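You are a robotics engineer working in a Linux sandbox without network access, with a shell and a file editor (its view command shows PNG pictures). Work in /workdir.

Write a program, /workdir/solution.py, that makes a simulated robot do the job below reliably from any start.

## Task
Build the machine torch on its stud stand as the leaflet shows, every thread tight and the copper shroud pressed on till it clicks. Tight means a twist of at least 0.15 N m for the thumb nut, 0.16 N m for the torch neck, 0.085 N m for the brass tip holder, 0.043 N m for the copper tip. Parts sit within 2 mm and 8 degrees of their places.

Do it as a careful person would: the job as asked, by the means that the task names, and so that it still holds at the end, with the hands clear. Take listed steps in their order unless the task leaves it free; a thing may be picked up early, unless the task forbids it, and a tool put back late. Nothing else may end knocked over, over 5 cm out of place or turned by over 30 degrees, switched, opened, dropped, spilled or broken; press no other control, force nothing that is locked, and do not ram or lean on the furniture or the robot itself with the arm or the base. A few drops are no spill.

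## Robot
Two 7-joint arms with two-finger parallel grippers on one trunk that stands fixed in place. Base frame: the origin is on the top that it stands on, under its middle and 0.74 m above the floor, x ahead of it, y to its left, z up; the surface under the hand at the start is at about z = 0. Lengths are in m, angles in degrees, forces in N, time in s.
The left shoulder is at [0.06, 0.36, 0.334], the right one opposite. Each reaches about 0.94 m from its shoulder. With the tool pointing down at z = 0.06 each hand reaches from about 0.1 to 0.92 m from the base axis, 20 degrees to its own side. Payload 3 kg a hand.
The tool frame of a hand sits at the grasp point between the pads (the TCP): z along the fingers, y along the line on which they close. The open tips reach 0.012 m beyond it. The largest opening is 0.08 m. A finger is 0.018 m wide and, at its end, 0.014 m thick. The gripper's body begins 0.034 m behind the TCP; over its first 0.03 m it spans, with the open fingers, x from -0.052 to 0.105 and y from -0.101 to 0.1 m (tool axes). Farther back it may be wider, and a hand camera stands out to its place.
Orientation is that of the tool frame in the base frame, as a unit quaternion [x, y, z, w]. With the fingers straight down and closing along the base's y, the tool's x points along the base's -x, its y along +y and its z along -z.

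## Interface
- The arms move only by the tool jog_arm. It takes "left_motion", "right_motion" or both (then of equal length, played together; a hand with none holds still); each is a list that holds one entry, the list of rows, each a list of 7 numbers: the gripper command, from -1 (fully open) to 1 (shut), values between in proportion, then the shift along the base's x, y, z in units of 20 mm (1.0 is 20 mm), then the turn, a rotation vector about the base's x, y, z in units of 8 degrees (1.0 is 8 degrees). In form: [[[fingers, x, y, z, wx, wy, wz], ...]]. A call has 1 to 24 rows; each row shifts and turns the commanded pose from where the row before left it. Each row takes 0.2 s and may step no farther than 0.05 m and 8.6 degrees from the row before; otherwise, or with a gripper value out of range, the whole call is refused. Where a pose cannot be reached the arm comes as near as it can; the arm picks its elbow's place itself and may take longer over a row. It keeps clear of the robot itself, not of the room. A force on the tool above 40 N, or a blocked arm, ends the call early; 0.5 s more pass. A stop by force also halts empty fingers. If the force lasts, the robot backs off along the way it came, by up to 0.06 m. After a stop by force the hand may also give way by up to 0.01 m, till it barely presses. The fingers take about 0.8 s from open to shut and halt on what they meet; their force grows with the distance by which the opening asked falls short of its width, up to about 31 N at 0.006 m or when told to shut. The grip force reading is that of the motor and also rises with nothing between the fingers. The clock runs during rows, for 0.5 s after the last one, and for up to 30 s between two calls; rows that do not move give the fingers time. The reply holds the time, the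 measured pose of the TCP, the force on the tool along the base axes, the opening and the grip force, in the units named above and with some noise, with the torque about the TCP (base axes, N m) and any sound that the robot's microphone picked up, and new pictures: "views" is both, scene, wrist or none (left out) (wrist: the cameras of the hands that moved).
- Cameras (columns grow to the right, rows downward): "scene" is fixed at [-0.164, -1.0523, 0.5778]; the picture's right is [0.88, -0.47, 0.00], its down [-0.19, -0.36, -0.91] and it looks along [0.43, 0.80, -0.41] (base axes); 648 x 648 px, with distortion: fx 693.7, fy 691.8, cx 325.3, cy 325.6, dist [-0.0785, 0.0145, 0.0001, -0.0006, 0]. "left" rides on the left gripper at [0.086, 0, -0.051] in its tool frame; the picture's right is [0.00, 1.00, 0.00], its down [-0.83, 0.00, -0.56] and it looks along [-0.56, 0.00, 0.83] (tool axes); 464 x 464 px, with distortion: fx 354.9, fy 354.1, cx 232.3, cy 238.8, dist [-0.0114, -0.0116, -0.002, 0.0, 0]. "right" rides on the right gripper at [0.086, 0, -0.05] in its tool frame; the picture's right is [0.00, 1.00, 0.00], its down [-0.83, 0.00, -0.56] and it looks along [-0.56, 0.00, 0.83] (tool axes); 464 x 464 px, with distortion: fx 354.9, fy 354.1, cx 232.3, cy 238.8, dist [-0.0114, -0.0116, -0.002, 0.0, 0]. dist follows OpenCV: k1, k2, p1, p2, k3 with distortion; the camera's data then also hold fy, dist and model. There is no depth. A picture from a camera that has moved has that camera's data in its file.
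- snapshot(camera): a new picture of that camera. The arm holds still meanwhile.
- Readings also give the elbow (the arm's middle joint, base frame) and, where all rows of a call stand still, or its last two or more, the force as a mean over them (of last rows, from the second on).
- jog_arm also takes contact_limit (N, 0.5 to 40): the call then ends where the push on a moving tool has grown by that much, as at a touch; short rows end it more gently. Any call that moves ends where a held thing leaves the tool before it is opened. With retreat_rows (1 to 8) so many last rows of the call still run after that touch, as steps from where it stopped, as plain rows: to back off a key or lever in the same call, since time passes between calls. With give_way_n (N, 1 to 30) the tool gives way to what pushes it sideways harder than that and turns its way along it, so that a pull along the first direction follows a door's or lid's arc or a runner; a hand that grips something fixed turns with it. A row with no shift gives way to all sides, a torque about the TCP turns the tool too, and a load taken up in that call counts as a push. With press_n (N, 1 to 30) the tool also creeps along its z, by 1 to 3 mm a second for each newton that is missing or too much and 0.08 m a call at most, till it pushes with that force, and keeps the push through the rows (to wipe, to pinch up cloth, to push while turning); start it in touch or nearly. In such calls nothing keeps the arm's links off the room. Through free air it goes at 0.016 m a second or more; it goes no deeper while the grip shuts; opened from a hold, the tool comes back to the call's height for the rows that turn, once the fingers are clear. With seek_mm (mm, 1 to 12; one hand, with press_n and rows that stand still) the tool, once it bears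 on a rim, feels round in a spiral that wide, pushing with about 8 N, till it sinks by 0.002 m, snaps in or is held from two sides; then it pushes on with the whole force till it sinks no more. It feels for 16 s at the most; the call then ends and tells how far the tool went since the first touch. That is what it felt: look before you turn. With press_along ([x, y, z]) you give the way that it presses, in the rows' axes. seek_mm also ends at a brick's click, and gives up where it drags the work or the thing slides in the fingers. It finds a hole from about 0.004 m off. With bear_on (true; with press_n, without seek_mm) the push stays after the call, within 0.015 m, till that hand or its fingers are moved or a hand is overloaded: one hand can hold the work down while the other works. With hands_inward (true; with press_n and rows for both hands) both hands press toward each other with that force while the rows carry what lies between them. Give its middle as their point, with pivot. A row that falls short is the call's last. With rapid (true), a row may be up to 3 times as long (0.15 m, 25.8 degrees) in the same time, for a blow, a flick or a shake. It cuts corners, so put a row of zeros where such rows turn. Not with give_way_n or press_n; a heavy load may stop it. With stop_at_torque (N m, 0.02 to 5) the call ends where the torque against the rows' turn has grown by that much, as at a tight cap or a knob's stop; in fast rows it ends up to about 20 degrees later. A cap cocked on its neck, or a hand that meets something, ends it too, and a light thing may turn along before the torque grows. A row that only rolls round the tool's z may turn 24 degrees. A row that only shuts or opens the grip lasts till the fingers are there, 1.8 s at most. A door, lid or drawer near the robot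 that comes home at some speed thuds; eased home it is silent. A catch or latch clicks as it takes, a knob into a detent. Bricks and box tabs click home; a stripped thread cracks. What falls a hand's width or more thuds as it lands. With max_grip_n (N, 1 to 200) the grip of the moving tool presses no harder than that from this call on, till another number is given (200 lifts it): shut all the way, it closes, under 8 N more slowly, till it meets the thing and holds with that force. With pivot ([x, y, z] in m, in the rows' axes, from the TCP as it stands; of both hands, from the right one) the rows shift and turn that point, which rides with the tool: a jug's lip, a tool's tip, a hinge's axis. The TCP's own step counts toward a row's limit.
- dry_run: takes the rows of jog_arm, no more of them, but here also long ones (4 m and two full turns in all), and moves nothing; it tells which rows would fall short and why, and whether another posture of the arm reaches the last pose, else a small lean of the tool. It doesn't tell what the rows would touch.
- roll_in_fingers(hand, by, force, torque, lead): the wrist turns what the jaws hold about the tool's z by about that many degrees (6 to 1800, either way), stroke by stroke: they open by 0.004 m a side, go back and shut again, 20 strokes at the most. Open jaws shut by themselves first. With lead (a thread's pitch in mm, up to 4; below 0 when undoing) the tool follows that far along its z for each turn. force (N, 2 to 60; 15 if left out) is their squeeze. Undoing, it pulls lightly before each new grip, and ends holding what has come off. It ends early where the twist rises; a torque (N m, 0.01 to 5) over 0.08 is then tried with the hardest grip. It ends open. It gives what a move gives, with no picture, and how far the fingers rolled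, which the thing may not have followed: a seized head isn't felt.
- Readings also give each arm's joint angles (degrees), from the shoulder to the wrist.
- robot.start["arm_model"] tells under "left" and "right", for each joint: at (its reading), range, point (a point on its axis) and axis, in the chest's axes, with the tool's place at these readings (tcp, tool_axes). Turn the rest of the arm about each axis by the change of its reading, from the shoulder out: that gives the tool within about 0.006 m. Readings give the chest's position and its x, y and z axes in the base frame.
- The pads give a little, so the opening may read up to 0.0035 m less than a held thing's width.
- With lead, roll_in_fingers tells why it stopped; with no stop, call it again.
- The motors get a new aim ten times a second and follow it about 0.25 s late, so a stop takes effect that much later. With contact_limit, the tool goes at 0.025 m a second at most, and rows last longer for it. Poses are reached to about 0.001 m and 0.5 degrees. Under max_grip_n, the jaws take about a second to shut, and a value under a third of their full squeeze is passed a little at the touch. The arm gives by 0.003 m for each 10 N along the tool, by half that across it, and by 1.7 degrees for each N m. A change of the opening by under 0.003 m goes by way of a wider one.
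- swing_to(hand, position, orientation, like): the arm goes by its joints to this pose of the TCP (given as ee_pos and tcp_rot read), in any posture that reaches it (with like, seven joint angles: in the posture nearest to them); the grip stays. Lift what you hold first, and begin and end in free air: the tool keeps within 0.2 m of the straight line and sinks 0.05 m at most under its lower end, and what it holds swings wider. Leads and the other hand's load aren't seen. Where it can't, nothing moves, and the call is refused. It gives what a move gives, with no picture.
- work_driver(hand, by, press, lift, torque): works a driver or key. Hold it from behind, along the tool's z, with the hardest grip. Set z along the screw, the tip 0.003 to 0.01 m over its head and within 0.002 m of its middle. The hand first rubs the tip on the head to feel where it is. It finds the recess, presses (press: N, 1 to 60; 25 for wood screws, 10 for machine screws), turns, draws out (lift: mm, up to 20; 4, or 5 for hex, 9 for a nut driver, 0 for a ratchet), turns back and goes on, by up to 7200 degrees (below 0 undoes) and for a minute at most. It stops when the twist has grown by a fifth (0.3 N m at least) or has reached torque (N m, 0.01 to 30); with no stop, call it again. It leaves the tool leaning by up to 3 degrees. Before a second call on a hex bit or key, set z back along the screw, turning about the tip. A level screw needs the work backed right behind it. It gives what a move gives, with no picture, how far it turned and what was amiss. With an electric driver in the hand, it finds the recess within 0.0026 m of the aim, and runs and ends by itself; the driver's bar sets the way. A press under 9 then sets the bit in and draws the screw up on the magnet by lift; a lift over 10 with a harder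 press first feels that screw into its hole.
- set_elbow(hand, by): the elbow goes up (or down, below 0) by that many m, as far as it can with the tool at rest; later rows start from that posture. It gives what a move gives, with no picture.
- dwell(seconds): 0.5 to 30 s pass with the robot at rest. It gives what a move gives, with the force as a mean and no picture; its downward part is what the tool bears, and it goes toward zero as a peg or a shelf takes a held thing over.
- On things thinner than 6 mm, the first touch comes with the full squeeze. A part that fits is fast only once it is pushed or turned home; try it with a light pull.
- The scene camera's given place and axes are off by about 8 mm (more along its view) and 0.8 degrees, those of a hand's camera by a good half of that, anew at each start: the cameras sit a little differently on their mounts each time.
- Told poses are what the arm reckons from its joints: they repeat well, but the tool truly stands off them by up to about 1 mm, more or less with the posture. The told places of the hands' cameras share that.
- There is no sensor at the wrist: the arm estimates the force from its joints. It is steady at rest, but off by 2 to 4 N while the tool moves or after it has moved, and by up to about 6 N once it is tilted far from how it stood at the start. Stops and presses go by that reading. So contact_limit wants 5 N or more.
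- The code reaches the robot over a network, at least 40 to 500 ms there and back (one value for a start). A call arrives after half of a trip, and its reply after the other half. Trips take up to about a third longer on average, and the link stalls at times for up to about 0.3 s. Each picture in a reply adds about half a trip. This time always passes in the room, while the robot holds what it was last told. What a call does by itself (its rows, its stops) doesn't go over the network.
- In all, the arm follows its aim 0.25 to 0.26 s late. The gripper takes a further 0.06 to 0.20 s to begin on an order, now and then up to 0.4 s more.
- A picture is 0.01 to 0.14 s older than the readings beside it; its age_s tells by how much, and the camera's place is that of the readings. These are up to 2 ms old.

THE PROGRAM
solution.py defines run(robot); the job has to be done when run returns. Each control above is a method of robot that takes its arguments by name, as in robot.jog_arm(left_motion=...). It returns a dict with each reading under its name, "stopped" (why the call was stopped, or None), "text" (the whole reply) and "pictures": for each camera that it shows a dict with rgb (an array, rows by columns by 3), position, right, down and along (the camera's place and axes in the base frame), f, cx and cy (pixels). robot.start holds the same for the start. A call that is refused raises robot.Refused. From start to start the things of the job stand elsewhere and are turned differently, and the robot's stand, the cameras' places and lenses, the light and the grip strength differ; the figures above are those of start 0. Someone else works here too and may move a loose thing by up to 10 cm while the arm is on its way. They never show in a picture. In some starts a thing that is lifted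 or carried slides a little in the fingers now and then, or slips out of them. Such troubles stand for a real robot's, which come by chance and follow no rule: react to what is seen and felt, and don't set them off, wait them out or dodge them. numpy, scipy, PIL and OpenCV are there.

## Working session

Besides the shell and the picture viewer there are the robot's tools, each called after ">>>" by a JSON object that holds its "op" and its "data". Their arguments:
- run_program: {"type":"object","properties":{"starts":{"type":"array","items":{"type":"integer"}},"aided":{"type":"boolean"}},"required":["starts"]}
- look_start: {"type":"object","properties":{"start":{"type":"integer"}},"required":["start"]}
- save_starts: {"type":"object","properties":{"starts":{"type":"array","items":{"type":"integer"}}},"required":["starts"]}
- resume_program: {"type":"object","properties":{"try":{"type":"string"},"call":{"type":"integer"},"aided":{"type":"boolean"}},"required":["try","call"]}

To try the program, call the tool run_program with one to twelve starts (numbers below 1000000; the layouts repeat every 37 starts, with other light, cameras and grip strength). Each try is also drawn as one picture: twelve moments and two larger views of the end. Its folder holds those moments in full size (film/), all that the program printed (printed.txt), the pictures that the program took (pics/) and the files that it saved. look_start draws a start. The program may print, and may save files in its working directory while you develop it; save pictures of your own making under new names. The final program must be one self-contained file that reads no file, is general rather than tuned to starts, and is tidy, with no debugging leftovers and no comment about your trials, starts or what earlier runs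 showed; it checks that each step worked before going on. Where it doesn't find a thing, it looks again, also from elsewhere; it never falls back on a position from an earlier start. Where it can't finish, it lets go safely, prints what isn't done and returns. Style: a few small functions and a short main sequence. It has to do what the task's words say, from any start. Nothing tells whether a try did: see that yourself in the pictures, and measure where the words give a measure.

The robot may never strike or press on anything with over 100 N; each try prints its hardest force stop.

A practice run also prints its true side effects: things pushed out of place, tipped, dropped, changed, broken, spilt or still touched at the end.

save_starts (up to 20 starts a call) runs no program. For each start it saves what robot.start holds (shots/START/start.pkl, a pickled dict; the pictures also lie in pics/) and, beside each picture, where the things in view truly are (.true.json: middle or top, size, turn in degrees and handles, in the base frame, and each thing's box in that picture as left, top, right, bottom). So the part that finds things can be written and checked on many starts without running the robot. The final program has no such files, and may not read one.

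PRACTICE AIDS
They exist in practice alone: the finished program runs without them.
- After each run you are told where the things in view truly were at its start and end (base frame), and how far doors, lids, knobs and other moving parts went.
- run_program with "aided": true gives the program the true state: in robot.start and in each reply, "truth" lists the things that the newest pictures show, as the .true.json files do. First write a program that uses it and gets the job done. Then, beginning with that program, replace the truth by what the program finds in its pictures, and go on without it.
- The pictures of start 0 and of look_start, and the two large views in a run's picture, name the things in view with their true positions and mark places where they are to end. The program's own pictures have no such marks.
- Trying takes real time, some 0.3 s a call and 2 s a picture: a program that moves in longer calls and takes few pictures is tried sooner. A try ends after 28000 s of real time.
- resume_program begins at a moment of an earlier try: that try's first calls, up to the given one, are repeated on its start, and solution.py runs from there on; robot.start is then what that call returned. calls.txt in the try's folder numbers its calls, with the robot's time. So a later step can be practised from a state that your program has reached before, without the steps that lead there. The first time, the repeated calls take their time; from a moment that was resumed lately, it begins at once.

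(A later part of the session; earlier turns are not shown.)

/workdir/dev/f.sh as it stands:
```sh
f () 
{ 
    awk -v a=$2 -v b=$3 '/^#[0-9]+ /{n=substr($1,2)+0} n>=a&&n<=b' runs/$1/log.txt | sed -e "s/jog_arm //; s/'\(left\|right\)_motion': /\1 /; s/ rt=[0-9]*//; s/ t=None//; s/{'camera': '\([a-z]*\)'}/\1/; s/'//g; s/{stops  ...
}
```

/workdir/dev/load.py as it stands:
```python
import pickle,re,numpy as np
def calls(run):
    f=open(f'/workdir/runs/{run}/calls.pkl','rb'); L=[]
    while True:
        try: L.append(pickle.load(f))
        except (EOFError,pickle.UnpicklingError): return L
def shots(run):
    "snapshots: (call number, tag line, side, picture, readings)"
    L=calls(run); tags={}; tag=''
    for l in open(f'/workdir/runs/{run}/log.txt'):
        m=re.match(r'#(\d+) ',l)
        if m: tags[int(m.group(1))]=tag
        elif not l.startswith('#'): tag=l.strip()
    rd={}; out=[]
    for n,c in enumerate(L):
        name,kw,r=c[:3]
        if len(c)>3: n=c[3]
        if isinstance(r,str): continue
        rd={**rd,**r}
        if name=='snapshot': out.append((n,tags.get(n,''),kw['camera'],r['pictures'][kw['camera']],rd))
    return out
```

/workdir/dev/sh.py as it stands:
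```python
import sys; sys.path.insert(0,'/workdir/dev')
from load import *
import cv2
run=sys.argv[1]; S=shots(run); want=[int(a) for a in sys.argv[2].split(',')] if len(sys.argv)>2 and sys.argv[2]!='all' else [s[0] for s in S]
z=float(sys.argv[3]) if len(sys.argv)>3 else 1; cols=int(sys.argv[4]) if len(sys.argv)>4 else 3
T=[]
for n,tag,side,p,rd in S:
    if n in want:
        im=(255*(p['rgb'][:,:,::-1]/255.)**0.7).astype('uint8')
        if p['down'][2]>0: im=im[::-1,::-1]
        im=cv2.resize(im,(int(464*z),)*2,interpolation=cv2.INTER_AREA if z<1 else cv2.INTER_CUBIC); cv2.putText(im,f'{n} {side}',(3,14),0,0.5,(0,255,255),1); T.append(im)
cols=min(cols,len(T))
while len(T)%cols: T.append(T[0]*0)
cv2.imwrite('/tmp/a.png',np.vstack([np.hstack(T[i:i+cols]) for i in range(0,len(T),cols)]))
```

View /workdir/runs/030_start95/film/08_1128s.png

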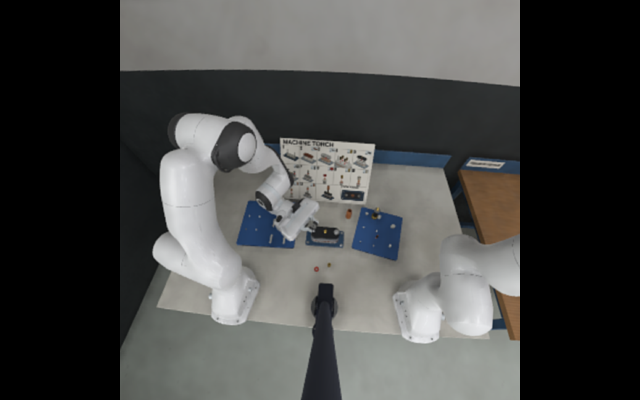

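```bash
cd /workdir; sed -i "s/s\/{stops so far\[^}\]\*}\/\/\"/s\/{stops so far[^}]*}\/\/; s\/{head pan[^}]*}\/\/\"/" dev/f.sh; . dev/f.sh; f 030_start105 895 960 230
```

```text
#895 snapshot left   
   check_grip 0.54 0.54 [-0.   0.5 -1.7] [ 0.1  0.3 -2. ] 2.4  <1 3 1 t177/0>
#896 t=1357.7 swing_to left[56, -15, 0, 152, 0, 42, 26] p=[0.2923, 0.019, 0.2299] F=[-1.4, 0.3, -1.5] M=[-0.24, -0.19, -0.02] g=0.0191 15.0N   
#897 t=1358.7 swing_to left[56, -9, 0, 153, 0, 35, 26] p=[0.2927, 0.0185, 0.1896] F=[0.2, -0.5, -2.7] M=[-0.14, 0.02, 0.05] g=0.0191 15.0N   
PUT insulator ring left [ 54.  -9.   2. 153.   0.  36.  26.]
#898 t=1359.5 {left 1x[1.0, 0.0, -0.0, 0.0, 0.0, 0.0, 0.0]} p=[0.2925, 0.0185, 0.1897] F=[-0.3, -0.2, -2.8] M=[-0.16, -0.06, 0.05] g=0.0191 15.4N   
#899 t=1362.3 swing_to left[54, -9, 2, 153, 0, 36, 106] p=[0.2927, 0.0185, 0.1895] F=[-1.8, 0.6, -3.0] M=[-0.17, -0.16, -0.01] g=0.0191 15.0N   
#900 snapshot left   
#901 t=1365.2 swing_to left[54, -9, 2, 153, 0, 36, 26] p=[0.2925, 0.0184, 0.1899] F=[-2.1, 2.3, -1.6] M=[-0.2, -0.35, -0.07] g=0.0191 15.0N   
#902 t=1366.0 {left 1x[1.0, -0.016, 0.039, -0.023, -0.022, -0.006, 0.032]} p=[0.2926, 0.0184, 0.1898] F=[-1.9, 2.0, -2.1] M=[-0.18, -0.39, -0.03] g=0.0191 15.5N   
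#903 snapshot left   
   check_grip 0.53 0.54 [-0.   0.4 -0.3] [-0.1  0.5 -0.3] -1.7  <-2 2 1 t180/3>
   aim 2 0.76 [-0.   0.4 -0.1] [-0. -0. -0.]
#904 t=1367.3 {left 1x[1.0, -0.013, 0.001, -0.008, 0.0, 0.0, 0.0]} p=[0.2916, 0.0187, 0.1891] F=[-0.6, 0.2, -1.0] M=[-0.07, -0.2, 0.01] g=0.0191 15.2N   
#905 t=1368.2 {left 1x[1.0, 0.0, 0.0, -0.8, 0.0, -0.0, 0.0]} p=[0.2924, 0.0185, 0.1731] F=[-1.4, 0.8, -1.3] M=[-0.11, -0.21, 0.18] g=0.0191 15.5N   
#906 snapshot left   
   check_grip 0.55 0.65 [-0.  -0.3 -0.6] [ 0.1 -0.1 -1.1] 3.3  <-2 2 1 t180/3>
   aim 3 0.74 [-0.1  0.3  0.1] [ 0. -0. -0.]
#907 t=1369.6 {left 1x[1.0, 0.001, 0.003, -0.14, -0.0, -0.0, 0.0]} p=[0.2926, 0.0191, 0.1703] F=[-0.2, 1.2, 0.4] M=[-0.14, -0.1, 0.06] g=0.0194 15.2N   
#908 t=1371.0 {left 6x[1.0, 0.0, 0.0, -0.114, 0.0, 0.0, 0.0], contact_limit: 6} p=[0.2923, 0.0188, 0.168] F=[-1.3, 0.7, -2.3] M=[-0.17, -0.12, 0.03] g=0.0189 14.6N STOP 4 (left hand): TOUCH  
#909 t=1371.9 {left 1x[1, 0, 0, 0, 0, 0, 0]} p=[0.2925, 0.0187, 0.1683] F=[-0.5, 0.4, -1.9] M=[-0.17, -0.05, 0.03] g=0.0189 14.5N   
   lower 16.7 of 15.8 [ 0.6 -0.4]
#910 t=1375.2 {left 2x[1, 0, 0, 0, 0, 0, 0], press_n: 8, seek_mm: 3, press_along: [0, 0, -1]} p=[0.2898, 0.0205, 0.1612] F=[-0.9, -0.5, -0.2] M=[-0.02, -0.1, 0.1] g=0.0189 14.8N STOP 2 (left hand): it sank and bears again, or is h
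#911 t=1376.0 {left 1x[1, 0, 0, 0, 0, 0, 0]} p=[0.2899, 0.0205, 0.1612] F=[-0.7, -0.4, -0.8] M=[-0.04, -0.11, 0.11] g=0.0189 14.6N   
#912 snapshot left   
   check_grip 0.25 0.62 [ 0.   0.2 -0.4] [ 0.6  0.1 -2. ] 20.3 TURNED <-2 3 1 t160/18>
   sought 11.3 [-1.3  1.1]
#913 t=1377.5 {left 3x[1.0, 0.002, 0.0, 0.441, 0.0, -0.0, -0.006]} p=[0.2895, 0.0206, 0.1876] F=[-0.9, 2.6, -4.8] M=[-0.39, -0.15, 0.1] g=0.0189 13.6N   
#914 t=1378.8 {left 3x[1.0, -0.021, 0.002, 0.104, -0.418, -0.726, -0.002]} p=[0.2882, 0.0208, 0.1934] F=[-0.6, 0.3, -4.2] M=[-0.36, -0.17, 0.1] g=0.0189 14.6N   
#915 t=1381.5 swing_to left[42, -14, 12, 164, -28, 12, -29] p=[0.2885, 0.0212, 0.1933] F=[-1.2, -1.2, -0.4] M=[-0.18, -0.22, 0.04] g=0.0189 14.6N   
#916 snapshot left   
#917 t=1384.4 swing_to left[42, -14, 12, 164, -28, 12, 51] p=[0.2882, 0.0209, 0.1934] F=[-0.1, -0.4, -1.0] M=[-0.09, -0.13, 0.19] g=0.0189 13.9N   
#918 t=1385.2 {left 1x[1.0, 0.01, -0.02, 0.015, 0.012, -0.021, 0.001]} p=[0.2883, 0.0209, 0.1934] F=[1.4, 0.0, -1.0] M=[-0.1, -0.01, 0.12] g=0.0189 14.2N   
#919 snapshot left   
   check_grip 0.59 0.59 [-0.   0.1 -0.6] [-0.1  0.1 -0.6] -0.2  <-3 3 1 t180/2>
   aim 2 0.82 [ 0.1  0.1 -0.1] [-0.  0. -0.]
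#920 t=1386.6 {left 1x[1.0, 0.098, -0.058, -0.298, -0.001, -0.001, 0.0]} p=[0.2907, 0.0192, 0.1883] F=[-0.5, -0.1, -0.5] M=[-0.09, -0.13, 0.18] g=0.0189 14.2N   
#921 t=1387.4 {left 1x[1.0, 0.0, 0.0, -0.8, -0.0, 0.0, 0.0]} p=[0.2905, 0.0193, 0.1721] F=[-0.3, 0.0, -1.1] M=[-0.16, -0.17, 0.05] g=0.0189 14.4N   
#922 snapshot left   
   check_grip 0.62 0.62 [ 0.   0.1 -0.1] [ 0.   0.1 -0.1] -0.2  <-2 4 1 t180/3>
   aim 3 0.79 [ 0.1  0.2 -0.1] [-0.  0. -0.]
#923 t=1388.9 {left 1x[1.0, -0.002, 0.0, -0.153, -0.0, -0.0, -0.0]} p=[0.2903, 0.0194, 0.1691] F=[0.8, -1.6, -0.1] M=[0.02, -0.04, 0.08] g=0.0189 13.7N   
#924 t=1390.0 {left 6x[1.0, 0.0, 0.0, -0.117, 0.0, 0.0, 0.0], contact_limit: 6} p=[0.2906, 0.019, 0.1685] F=[0.7, 0.6, -0.4] M=[-0.28, 0.03, -0.11] g=0.0189 14.1N STOP 2 (left hand): TOUCH  
#925 t=1390.8 {left 1x[1, 0, 0, 0, 0, 0, 0]} p=[0.2906, 0.019, 0.1687] F=[1.1, 1.2, -0.4] M=[-0.33, 0.06, -0.12] g=0.0189 14.5N   
   lower 18.6 of 15.8 [ 0.1 -0.5]
#926 t=1398.2 {left 2x[1, 0, 0, 0, 0, 0, 0], press_n: 8, seek_mm: 3, press_along: [0, 0, -1]} p=[0.2875, 0.0216, 0.1581] F=[-1.4, 0.9, -1.5] M=[-0.24, -0.29, 0.0] g=0.0189 14.2N STOP 2 (left hand): it sank and bears again, or is h
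#927 t=1399.0 {left 1x[1, 0, 0, 0, 0, 0, 0]} p=[0.2875, 0.0216, 0.1582] F=[-1.3, 1.1, -1.7] M=[-0.32, -0.28, -0.06] g=0.0189 13.8N   
#928 snapshot left   
   check_grip 0.32 0.58 [ 0.  -0.1  0.3] [ 0.4  0.3 -1.4] 10.5 TURNED <-3 4 1 t170/14>
   sought 9.3 [-3.   2.5]
#929 t=1400.9 {left 4x[1.0, 0.0, 0.0, 0.359, 0.0, 0.0, 0.0]} p=[0.2871, 0.0218, 0.1868] F=[-1.2, -0.2, -2.6] M=[-0.19, -0.16, 0.03] g=0.0189 14.4N   
#930 t=1402.0 {left 2x[1.0, -0.083, 0.024, 0.291, -0.336, -0.543, 0.0]} p=[0.2844, 0.0228, 0.1986] F=[0.4, 0.9, -0.6] M=[-0.33, -0.03, -0.09] g=0.0189 13.9N   
#931 t=1405.2 swing_to left[14, -19, 38, 166, -52, 0, -5] p=[0.2842, 0.0225, 0.1987] F=[0.7, 0.6, -1.7] M=[-0.2, 0.0, 0.0] g=0.0189 14.3N   
#932 snapshot left   
#933 t=1408.4 swing_to left[14, -19, 38, 166, -52, 0, 75] p=[0.2842, 0.0227, 0.1982] F=[1.2, 0.9, -0.3] M=[-0.33, 0.02, -0.02] g=0.0189 14.2N   
#934 t=1409.2 {left 1x[1.0, -0.01, -0.007, -0.01, -0.029, -0.021, 0.042]} p=[0.2842, 0.0226, 0.1982] F=[0.0, 1.2, -2.6] M=[-0.39, -0.24, 0.07] g=0.0189 14.6N   
#935 snapshot left   
   check_grip 0.77 0.78 [ 0.1 -0.1 -0.6] [ 0.2 -0.1 -0.7] 0.1  <-4 4 0 t180/4>
   aim 2 0.81 [0.  0.3 0.1] [-0.  0. -0.]
#936 t=1410.7 {left 1x[1.0, 0.312, -0.146, -0.572, -0.0, -0.0, 0.0]} p=[0.2906, 0.0198, 0.1872] F=[-0.9, -0.3, -0.8] M=[-0.32, -0.21, 0.05] g=0.0189 13.8N   
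#937 t=1411.9 {left 1x[1.0, 0.0, 0.0, -0.8, 0.0, -0.0, 0.0]} p=[0.2904, 0.0195, 0.171] F=[-1.1, 0.1, -1.2] M=[-0.16, -0.17, -0.03] g=0.0189 14.7N   
#938 snapshot left   
   check_grip 0.68 0.71 [ 0.2  0.1 -0.4] [0.9 0.2 0.2] 6.2  <-4 4 -0 t180/4>
   aim 3 0.8 [0.  0.2 0. ] [-0.  0. -0.]
#939 t=1413.4 {left 1x[1.0, 0.0, -0.005, -0.154, -0.001, -0.001, -0.0]} p=[0.2907, 0.0196, 0.168] F=[-0.7, -0.5, -1.2] M=[-0.19, -0.14, 0.16] g=0.0189 13.8N   
#940 t=1414.6 {left 6x[1.0, 0.0, 0.0, -0.116, 0.0, 0.0, 0.0], contact_limit: 6} p=[0.2904, 0.0194, 0.1666] F=[-0.6, 0.8, -1.5] M=[-0.25, -0.13, 0.1] g=0.0189 14.1N STOP 2 (left hand): TOUCH  
#941 t=1415.4 {left 1x[1, 0, 0, 0, 0, 0, 0]} p=[0.2905, 0.0193, 0.1666] F=[-0.6, 1.1, -1.4] M=[-0.27, -0.1, 0.12] g=0.0189 14.5N   
   lower 17.5 of 15.8 [ 0.1 -0.3]
#942 t=1417.5 {left 2x[1, 0, 0, 0, 0, 0, 0], press_n: 8, seek_mm: 3, press_along: [0, 0, -1]} p=[0.2909, 0.0192, 0.1655] F=[1.6, -0.1, -0.7] M=[-0.11, 0.01, 0.1] g=0.0189 14.4N STOP 2 (left hand): the arm was blocked (arm near the
#943 t=1418.3 {left 1x[1, 0, 0, 0, 0, 0, 0]} p=[0.2908, 0.0192, 0.1655] F=[1.6, -0.2, -0.6] M=[-0.08, 0.0, 0.08] g=0.0189 14.5N   
#944 snapshot left   
   check_grip 0.52 0.69 [-0.4 -0.  -1.2] [-0.   0.1 -1. ] 5.1 TURNED <-3 4 0 t175/11>
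   sought 17.3 [ 0.3 -0.2]
#945 t=1424.0 {left 2x[1, 0, 0, 0, 0, 0, 0], press_n: 8, seek_mm: 3, press_along: [0, 0, -1]} p=[0.2869, 0.022, 0.1577] F=[0.0, 0.9, -0.7] M=[-0.34, -0.1, 0.09] g=0.0189 14.1N STOP 2 (left hand): it sank and bears again, or is hel
#946 t=1424.9 {left 1x[1, 0, 0, 0, 0, 0, 0]} p=[0.2869, 0.0219, 0.1578] F=[0.4, 1.7, 0.0] M=[-0.4, -0.05, 0.06] g=0.0189 14.2N   
#947 snapshot left   
   check_grip 0.58 0.43 [-0.5 -0.2 -1.6] [-0.3 -0.1 -1. ] 2.5  <-4 4 1 t175/18>
   sought 11.2 [-4.   2.6]
#948 t=1426.5 {left 3x[1.0, 0.0, 0.0, -0.103, 0.0, 0.0, 0.0], contact_limit: 12} p=[0.2867, 0.0222, 0.1572] F=[0.1, -0.2, -1.2] M=[-0.2, -0.04, 0.06] g=0.0189 14.3N STOP 3 (left hand): TOUCH  
#949 t=1427.3 {left 1x[1, 0, 0, 0, 0, 0, 0]} p=[0.2867, 0.0222, 0.1574] F=[-0.4, -0.6, -1.3] M=[-0.18, -0.04, 0.08] g=0.0189 14.3N   
   lower 10.8
#950 t=1428.8 {left 4x[1.0, -0.002, 0.003, 0.34, 0.001, 0.003, -0.0]} p=[0.2876, 0.0226, 0.1847] F=[-1.0, -0.3, -1.3] M=[-0.24, -0.2, 0.05] g=0.0189 14.7N   
MISHAP the insulator ring does not go on
#951 t=1430.4 swing_to right[-84, 10, 0, 120, 0, 50, 45] p=[0.116, -0.9281, 0.24] F=[3.0, -1.0, -2.2] M=[0.21, 0.32, -0.03] g=0.0372 0.0N   
#952 t=1432.7 swing_to right[-108, 10, 0, 120, 0, 50, 46] p=[-0.1158, -0.9038, 0.2393] F=[1.4, 1.3, 0.7] M=[-0.08, 0.16, -0.13] g=0.0372 0.0N   
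#953 t=1435.3 swing_to left[22, 6, 26, 145, -35, 10, 24] p=[0.386, -0.0458, 0.18] F=[0.3, -0.1, -1.5] M=[-0.2, -0.02, 0.1] g=0.0189 14.4N   
#954 t=1437.7 swing_to left[46, 30, 0, 127, 0, 23, -44] p=[0.4389, -0.0265, 0.0355] F=[-0.4, 0.3, -2.1] M=[-0.06, -0.12, 0.05] g=0.0189 13.8N   
#955 t=1438.7 {left 1x[1.0, 0.0, -0.0, -0.5, 0.0, 0.0, -0.0], contact_limit: 8} p=[0.4393, -0.0271, 0.0262] F=[0.8, 0.7, -1.2] M=[-0.22, -0.03, -0.06] g=0.0189 13.9N   
#956 t=1440.2 {left 4x[1.0, 0.0, 0.0, -0.09, 0.0, 0.0, 0.0], contact_limit: 6} p=[0.4391, -0.0267, 0.019] F=[0.4, 2.2, -2.9] M=[-0.23, 0.11, 0.2] g=0.0189 14.5N   
#957 t=1442.4 {left 8x[1.0, 0.0, 0.0, -0.047, 0.0, 0.0, 0.0], contact_limit: 6} p=[0.439, -0.0269, 0.015] F=[-0.6, 2.0, -0.1] M=[-0.36, -0.24, 0.0] g=0.0189 14.2N STOP 8 (left hand): TOUCH  
#958 t=1443.2 {left 1x[1, 0, 0, 0, 0, 0, 0]} p=[0.439, -0.0269, 0.015] F=[-0.5, 2.1, -0.3] M=[-0.37, -0.23, 0.02] g=0.0189 13.8N   
#959 t=1444.3 {left 1x[0.282, 0.0, 0.0, 0.0, 0.0, 0.0, 0.0]} p=[0.439, -0.0269, 0.015] F=[0.2, 2.9, -0.8] M=[-0.46, -0.15, 0.02] g=0.029 0.1N   
#960 t=1445.4 {left 2x[0.282, 0.0, 0.0, 0.375, 0.0, 0.0, 0.0]} p=[0.4386, -0.0263, 0.0299] F=[-0.6, -0.6, -3.3] M=[-0.04, -0.26, -0.02] g=0.029 0.1N   
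```

```bash
cd /workdir; . dev/f.sh; f 030_start105 870 896 200 | grep -av swing_to; grep -a "in place\|THING stand" runs/030_start105/log.txt; python3 dev/sh.py 030_start105 895,903,906,912,919,935 1.0 3
```

```text
#871 snapshot right   
   refresh insulator ring True 0.71 [ 261.4 -158.2   17.2] [-0.9  0.   1.7] 1 <0 1 0 t1/0>
PICK insulator ring left 3.1 180.0 [ 0.  0. -3.] 1
#875 t=1329.2 {left 1x[0.282, 0.0, 0.0, 0.0, 0.0, 0.0, 0.0]} p=[0.3941, 0.8223, 0.2407] F=[0.3, 0.9, -2.4] M=[-0.17, 0.01, 0.05] g=0.0293 0.0N   
#881 t=1339.8 {left 1x[0.282, 0.0, -0.0, 0.0, 0.0, 0.0, 0.0]} p=[0.2596, -0.1585, 0.0991] F=[-1.5, -1.0, -1.2] M=[0.04, -0.05, -0.01] g=0.0293 0.0N   
#883 snapshot left   
#885 t=1346.2 {left 1x[0.282, 0.007, -0.032, 0.021, -0.006, 0.009, -0.011]} p=[0.2596, -0.1591, 0.0996] F=[-0.9, 1.5, -1.9] M=[-0.4, -0.18, 0.09] g=0.0293 0.1N   
#886 snapshot left   
   home_in 0.76 0.76 [ 0.7  0.2 -1.6] [-0.2 -1.   0.1] <1 1 -1 t178/0>
#887 t=1347.6 {left 2x[0.282, 0.022, 0.019, -1.166, -0.01, -0.063, 0.004]} p=[0.2607, -0.1582, 0.053] F=[-1.5, 1.5, -1.4] M=[-0.19, -0.29, 0.06] g=0.0293 0.0N   
#888 snapshot left   
   home_in 0.73 0.72 [ 0.7  0.2 -1.4] [ 0.9 -1.8  0.2] <1 1 -1 t177/0>
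#889 t=1349.3 {left 1x[0.282, 0.02, -0.011, -0.887, 0.129, -0.095, 0.023], contact_limit: 10} p=[0.2616, -0.1579, 0.0352] F=[0.0, 0.5, -1.1] M=[-0.18, -0.23, 0.07] g=0.0293 0.0N   
#890 t=1350.4 {left 1x[0.282, 0.03, 0.015, -0.599, -0.0, -0.0, -0.0], contact_limit: 8} p=[0.2617, -0.1578, 0.0255] F=[-0.9, 2.1, 4.7] M=[-0.16, -0.07, 0.0] g=0.0293 0.1N   
#891 t=1351.2 {left 1x[0.282, 0.004, -0.016, -0.131, -0.016, -0.04, 0.025], contact_limit: 8} p=[0.2619, -0.1585, 0.0253] F=[0.3, 4.5, 11.2] M=[-0.23, 0.22, -0.09] g=0.0293 0.1N   
#892 t=1352.9 {left 1x[1.0, 0.0, 0.0, 0.0, 0.0, 0.0, 0.0], max_grip_n: 16} p=[0.2622, -0.1603, 0.0253] F=[-1.8, 1.9, 8.8] M=[-0.48, -0.03, -0.07] g=0.0194 15.3N   
#893 t=1353.9 {left 2x[1.0, 0.01, -0.055, 0.56, -0.033, -0.001, 0.006]} p=[0.2622, -0.1604, 0.0422] F=[-0.3, 1.9, -1.9] M=[-0.35, -0.15, 0.11] g=0.0191 15.1N   
#894 t=1355.0 {left 2x[1.0, -0.037, -0.012, 0.749, 0.0, 0.0, 0.0]} p=[0.261, -0.1613, 0.0727] F=[0.8, 1.5, -3.2] M=[-0.27, 0.12, 0.09] g=0.0191 15.0N   
#895 snapshot left   
   check_grip 0.54 0.54 [-0.   0.5 -1.7] [ 0.1  0.3 -2. ] 2.4  <1 3 1 t177/0>
  THING stand 1.04 [290.5  20.6  41.9] 0 
   in place 0.81 [0.1 0.3 0.7] 0.4 <-0 1 0 t0/0>
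   in place 0.87 [-0.3  0.2  0. ] 0.2 <0 2 -1 t0/0>
   in place 0.7 [ 0.8 -0.8 -1.9] 1.9 <1 0 -2 t2/0>
   in place 0.77 [ 0.8 -0.4  0.5] 1.1 <-0 0 0 t1/0>
   in place 0.57 [ 0.8 -0.9  0.3] 1.7 <0 1 -0 t2/0>
   in place 0.43 [ 0.9 -0.3  0.3] 4.4 <2 0 -0 t4/0>
   in place 0.68 [ 0.3  0.3 -0.2] 0.6 <1 1 -1 t1/0>
   in place 0.65 [0.3 0.3 6.3] 0.2 <1 1 -0 t0/0>
   in place 0.55 [-0.1 -0.5  6.5] 2.8 <0 -0 -0 t3/0>
   in place 0.79 [-0.2 -0.1  6.3] 0.2 <0 0 -0 t0/0>
   in place 0.77 [-0.2  0.2  0.2] 1.4 <1 1 -1 t1/0>
   in place 0.82 [ 0.1 -0.1  4. ] 0.6 <1 1 -1 t1/0>
   in place 0.59 [ 0.1  0.4 -1.4] 1.3 <-0 -0 -2 t1/0>
   in place 0.94 [0.2 0.2 3.2] 0.2 <1 1 -1 t0/0>
   in place 0.79 [ 0.1 -0.3  1.4] 0.2 <1 0 1 t0/0>
```

View /tmp/a.png

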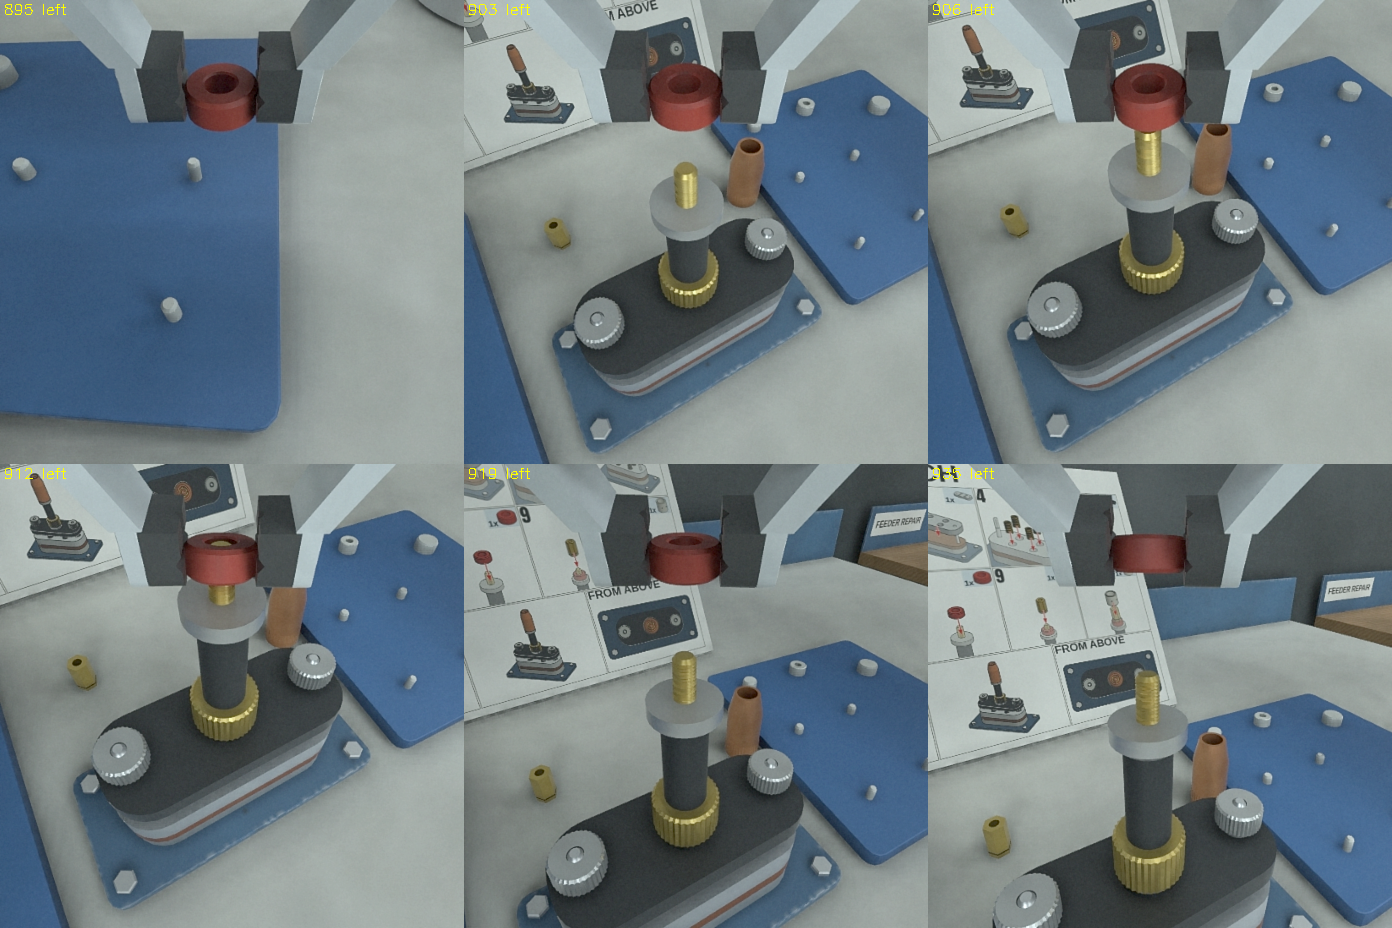

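```bash
cd /workdir; . dev/f.sh; grep -an "MISHAP" -B2 runs/030_start87/log.txt | grep -a "#" | cut -c1-30; f 030_start87 745 830 210 | grep -av "swing_to\|snapshot"
```

```text
499-#388 t=None rt=1138 snapsh
980-#768 t=1096.8 rt=1908 jog_
1012-#795 t=1136.0 rt=1950 jog
1013-#796 t=1136.8 rt=1951 jog
1045-#823 t=1178.6 rt=1995 jog
1046-#824 t=1179.4 rt=1995 jog
1078-#851 t=1219.1 rt=2030 jog
1079-#852 t=1219.8 rt=2030 jog
CHECKPOINT mount torch neck cpu=185 745
   refresh torch neck True 0.45 [ 187.4 -312.1   41.7] [ 1.1  0.4 -0.6] 0 <1 1 -1 t0/0>
PICK torch neck left 5.9 -10.0 [-4.7  0.  62.3] 10
#757 t=1082.3 {left 1x[0.06, 0.0, 0.0, 0.0, 0.0, 0.0, 0.0]} p=[0.1386, -0.2294, 0.1521] F=[-0.2, 3.1, -0.1] M=[-0.04, 0.07, 0.14] g=0.0377 0.0N   
#762 t=1091.2 {left 1x[0.06, 0.0, -0.0, 0.0, 0.0, 0.0, -0.0]} p=[0.2009, -0.301, 0.136] F=[0.0, 3.4, 0.6] M=[-0.4, 0.14, 0.19] g=0.0377 0.0N   
#766 t=1095.6 {left 1x[0.06, -0.006, -0.014, 0.047, -0.014, 0.021, 0.011]} p=[0.2011, -0.3004, 0.1363] F=[-0.2, 1.2, -0.7] M=[-0.26, 0.08, -0.05] g=0.0377 0.0N   
   home_in 0.65 0.65 [-0.2 -0.6  0.2] [ 0.   0.  -0.8] <1 0 -1 t0/0>
#768 t=1096.8 {left 2x[0.06, -0.154, -0.141, -1.103, 0.0, 0.0, -0.048]} p=[0.1961, -0.3059, 0.1006] F=[-1.2, 2.6, -0.4] M=[-0.29, -0.01, 0.17] g=0.0377 0.1N  {left hand out of reach, approached as far as the ar
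MISHAP the left hand is held up
#769 t=1097.8 {left 1x[-0.092, 0.0, 0.0, 0.0, 0.0, 0.0, 0.0]} p=[0.196, -0.3058, 0.1003] F=[-0.3, 1.5, 0.5] M=[-0.16, 0.06, 0.18] g=0.0437 0.0N   
#770 t=1098.7 {left 2x[-0.092, 0.199, 0.163, 1.478, 0.0, 0.0, 0.0]} p=[0.2045, -0.2981, 0.1589] F=[-0.6, 0.9, -1.1] M=[-0.18, -0.05, -0.05] g=0.0437 0.1N   
   refresh torch neck True 0.46 [ 187.4 -312.4   41.2] [ 0.1  0.2 -0.8] 0 <1 1 -2 t0/0>
PICK torch neck left 6.3 -20.0 [-1.4  0.  65.2] 20
#780 t=1117.8 {left 1x[0.06, 0.0, 0.0, 0.0, 0.0, 0.0, 0.0]} p=[0.1388, -0.2298, 0.1516] F=[0.7, 3.6, -1.6] M=[-0.24, 0.01, 0.0] g=0.0377 0.0N   
#786 t=1127.8 {left 1x[0.06, 0.0, -0.0, 0.0, 0.0, 0.0, -0.0]} p=[0.2133, -0.3053, 0.1347] F=[2.3, 3.9, 0.5] M=[-0.38, 0.27, 0.17] g=0.0377 0.1N   
#790 t=1132.3 {left 1x[0.06, 0.0, -0.004, 0.017, 0.027, -0.018, -0.022]} p=[0.2137, -0.3052, 0.1343] F=[0.2, 2.2, 0.1] M=[-0.28, 0.01, 0.09] g=0.0377 0.0N   
   home_in 0.61 0.59 [ 0.1 -0.1  1.1] [ 0.   0.  -0.8] <1 0 -1 t0/0>
#792 t=1133.5 {left 2x[0.06, -0.369, -0.107, -1.031, 0.0, 0.0, -0.049]} p=[0.1988, -0.3095, 0.094] F=[1.9, 2.1, -1.2] M=[-0.33, 0.23, 0.14] g=0.0377 0.1N   
   home_in 0.61 0.6 [ 0.  -0.2  1.1] [ 0.   0.  -1.2] <1 0 -1 t0/0>
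#794 t=1135.1 {left 1x[0.06, -0.3, -0.08, -0.845, 0.0, 0.0, -0.054], contact_limit: 10} p=[0.1927, -0.3113, 0.0773] F=[3.0, 1.4, 1.3] M=[-0.14, 0.34, 0.12] g=0.0377 0.1N   
#795 t=1136.0 {left 1x[0.06, -0.199, -0.049, -0.564, -0.0, -0.0, -0.0], contact_limit: 8} p=[0.1898, -0.3117, 0.0684] F=[0.0, 1.2, 2.3] M=[-0.17, 0.0, 0.11] g=0.0377 0.1N   
#796 t=1136.8 {left 1x[0.06, -0.054, -0.027, -0.146, -0.008, -0.026, 0.0], contact_limit: 8} p=[0.1897, -0.3116, 0.0681] F=[0.3, 0.7, 2.9] M=[-0.12, 0.02, 0.07] g=0.0377 0.0N  {left hand out of reach, approache
MISHAP the left hand is held up
#797 t=1137.7 {left 1x[-0.092, 0.0, 0.0, 0.0, 0.0, 0.0, 0.0]} p=[0.1897, -0.3116, 0.068] F=[0.8, 0.8, 3.3] M=[-0.12, 0.06, 0.07] g=0.0437 0.0N   
#798 t=1139.0 {left 3x[-0.092, 0.336, 0.08, 0.939, 0.0, 0.0, 0.0]} p=[0.2098, -0.3071, 0.1249] F=[-0.7, 1.4, 0.3] M=[-0.14, 0.0, -0.04] g=0.0437 0.0N   
   refresh torch neck True 0.47 [ 187.3 -312.1   41.8] [-0.1  0.5 -0.5] 0 <1 1 -1 t0/0>
PICK torch neck left 6.6 -20.0 [-1.4  0.  66.2] 20
#809 t=1160.9 {left 1x[0.06, 0.0, 0.0, 0.0, 0.0, 0.0, 0.0]} p=[0.1395, -0.2292, 0.152] F=[0.3, 2.6, -2.9] M=[-0.36, -0.03, 0.17] g=0.0377 0.1N   
#814 t=1169.1 {left 1x[0.06, 0.0, -0.0, 0.0, 0.0, 0.0, -0.0]} p=[0.2139, -0.3064, 0.1368] F=[1.4, 2.4, 1.8] M=[-0.3, -0.01, 0.17] g=0.0377 0.1N   
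#818 t=1173.5 {left 1x[0.06, -0.048, -0.011, -0.057, 0.041, 0.002, -0.026]} p=[0.2138, -0.3067, 0.1365] F=[1.6, 2.8, 1.5] M=[-0.22, 0.18, 0.07] g=0.0377 0.1N   
   home_in 0.64 0.62 [-0.4 -0.7 -0.3] [-0.   0.  -0.8] <1 0 -2 t0/0>
#820 t=1175.5 {left 2x[0.06, -0.388, -0.095, -1.064, -0.0, 0.0, -0.05]} p=[0.1984, -0.3111, 0.0952] F=[1.0, 1.5, 2.1] M=[-0.26, 0.11, 0.1] g=0.0377 0.1N   
#821 t=1177.0 {left 1x[0.06, -0.003, 0.017, -0.065, -0.02, -0.016, -0.009]} p=[0.1977, -0.3105, 0.0923] F=[1.4, 2.2, 1.0] M=[-0.21, 0.1, 0.07] g=0.0377 0.1N   
   home_in 0.62 0.63 [-0.1 -0.5  0.2] [-0.   0.  -1.1] <1 0 -1 t0/0>
#823 t=1178.6 {left 1x[0.06, -0.289, -0.045, -0.821, -0.0, 0.0, -0.036], contact_limit: 10} p=[0.1927, -0.3118, 0.0763] F=[3.0, 1.6, 2.3] M=[-0.19, 0.3, 0.01] g=0.0377 0.1N   
#824 t=1179.4 {left 1x[0.06, -0.202, -0.035, -0.564, -0.0, -0.0, -0.0], contact_limit: 8} p=[0.1904, -0.3117, 0.0722] F=[1.4, 1.1, 2.0] M=[-0.16, 0.21, 0.04] g=0.0377 0.0N  {left hand out of reach, approached a
MISHAP the left hand is held up
#825 t=1180.3 {left 1x[-0.092, 0.0, 0.0, 0.0, 0.0, 0.0, 0.0]} p=[0.1905, -0.3116, 0.0723] F=[1.3, 1.0, 1.0] M=[-0.14, 0.22, 0.04] g=0.0437 0.1N   
#826 t=1181.5 {left 3x[-0.092, 0.337, 0.058, 0.94, 0.0, 0.0, 0.0]} p=[0.2112, -0.308, 0.1286] F=[-0.5, 2.2, -0.2] M=[-0.26, 0.07, -0.04] g=0.0437 0.2N   
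```

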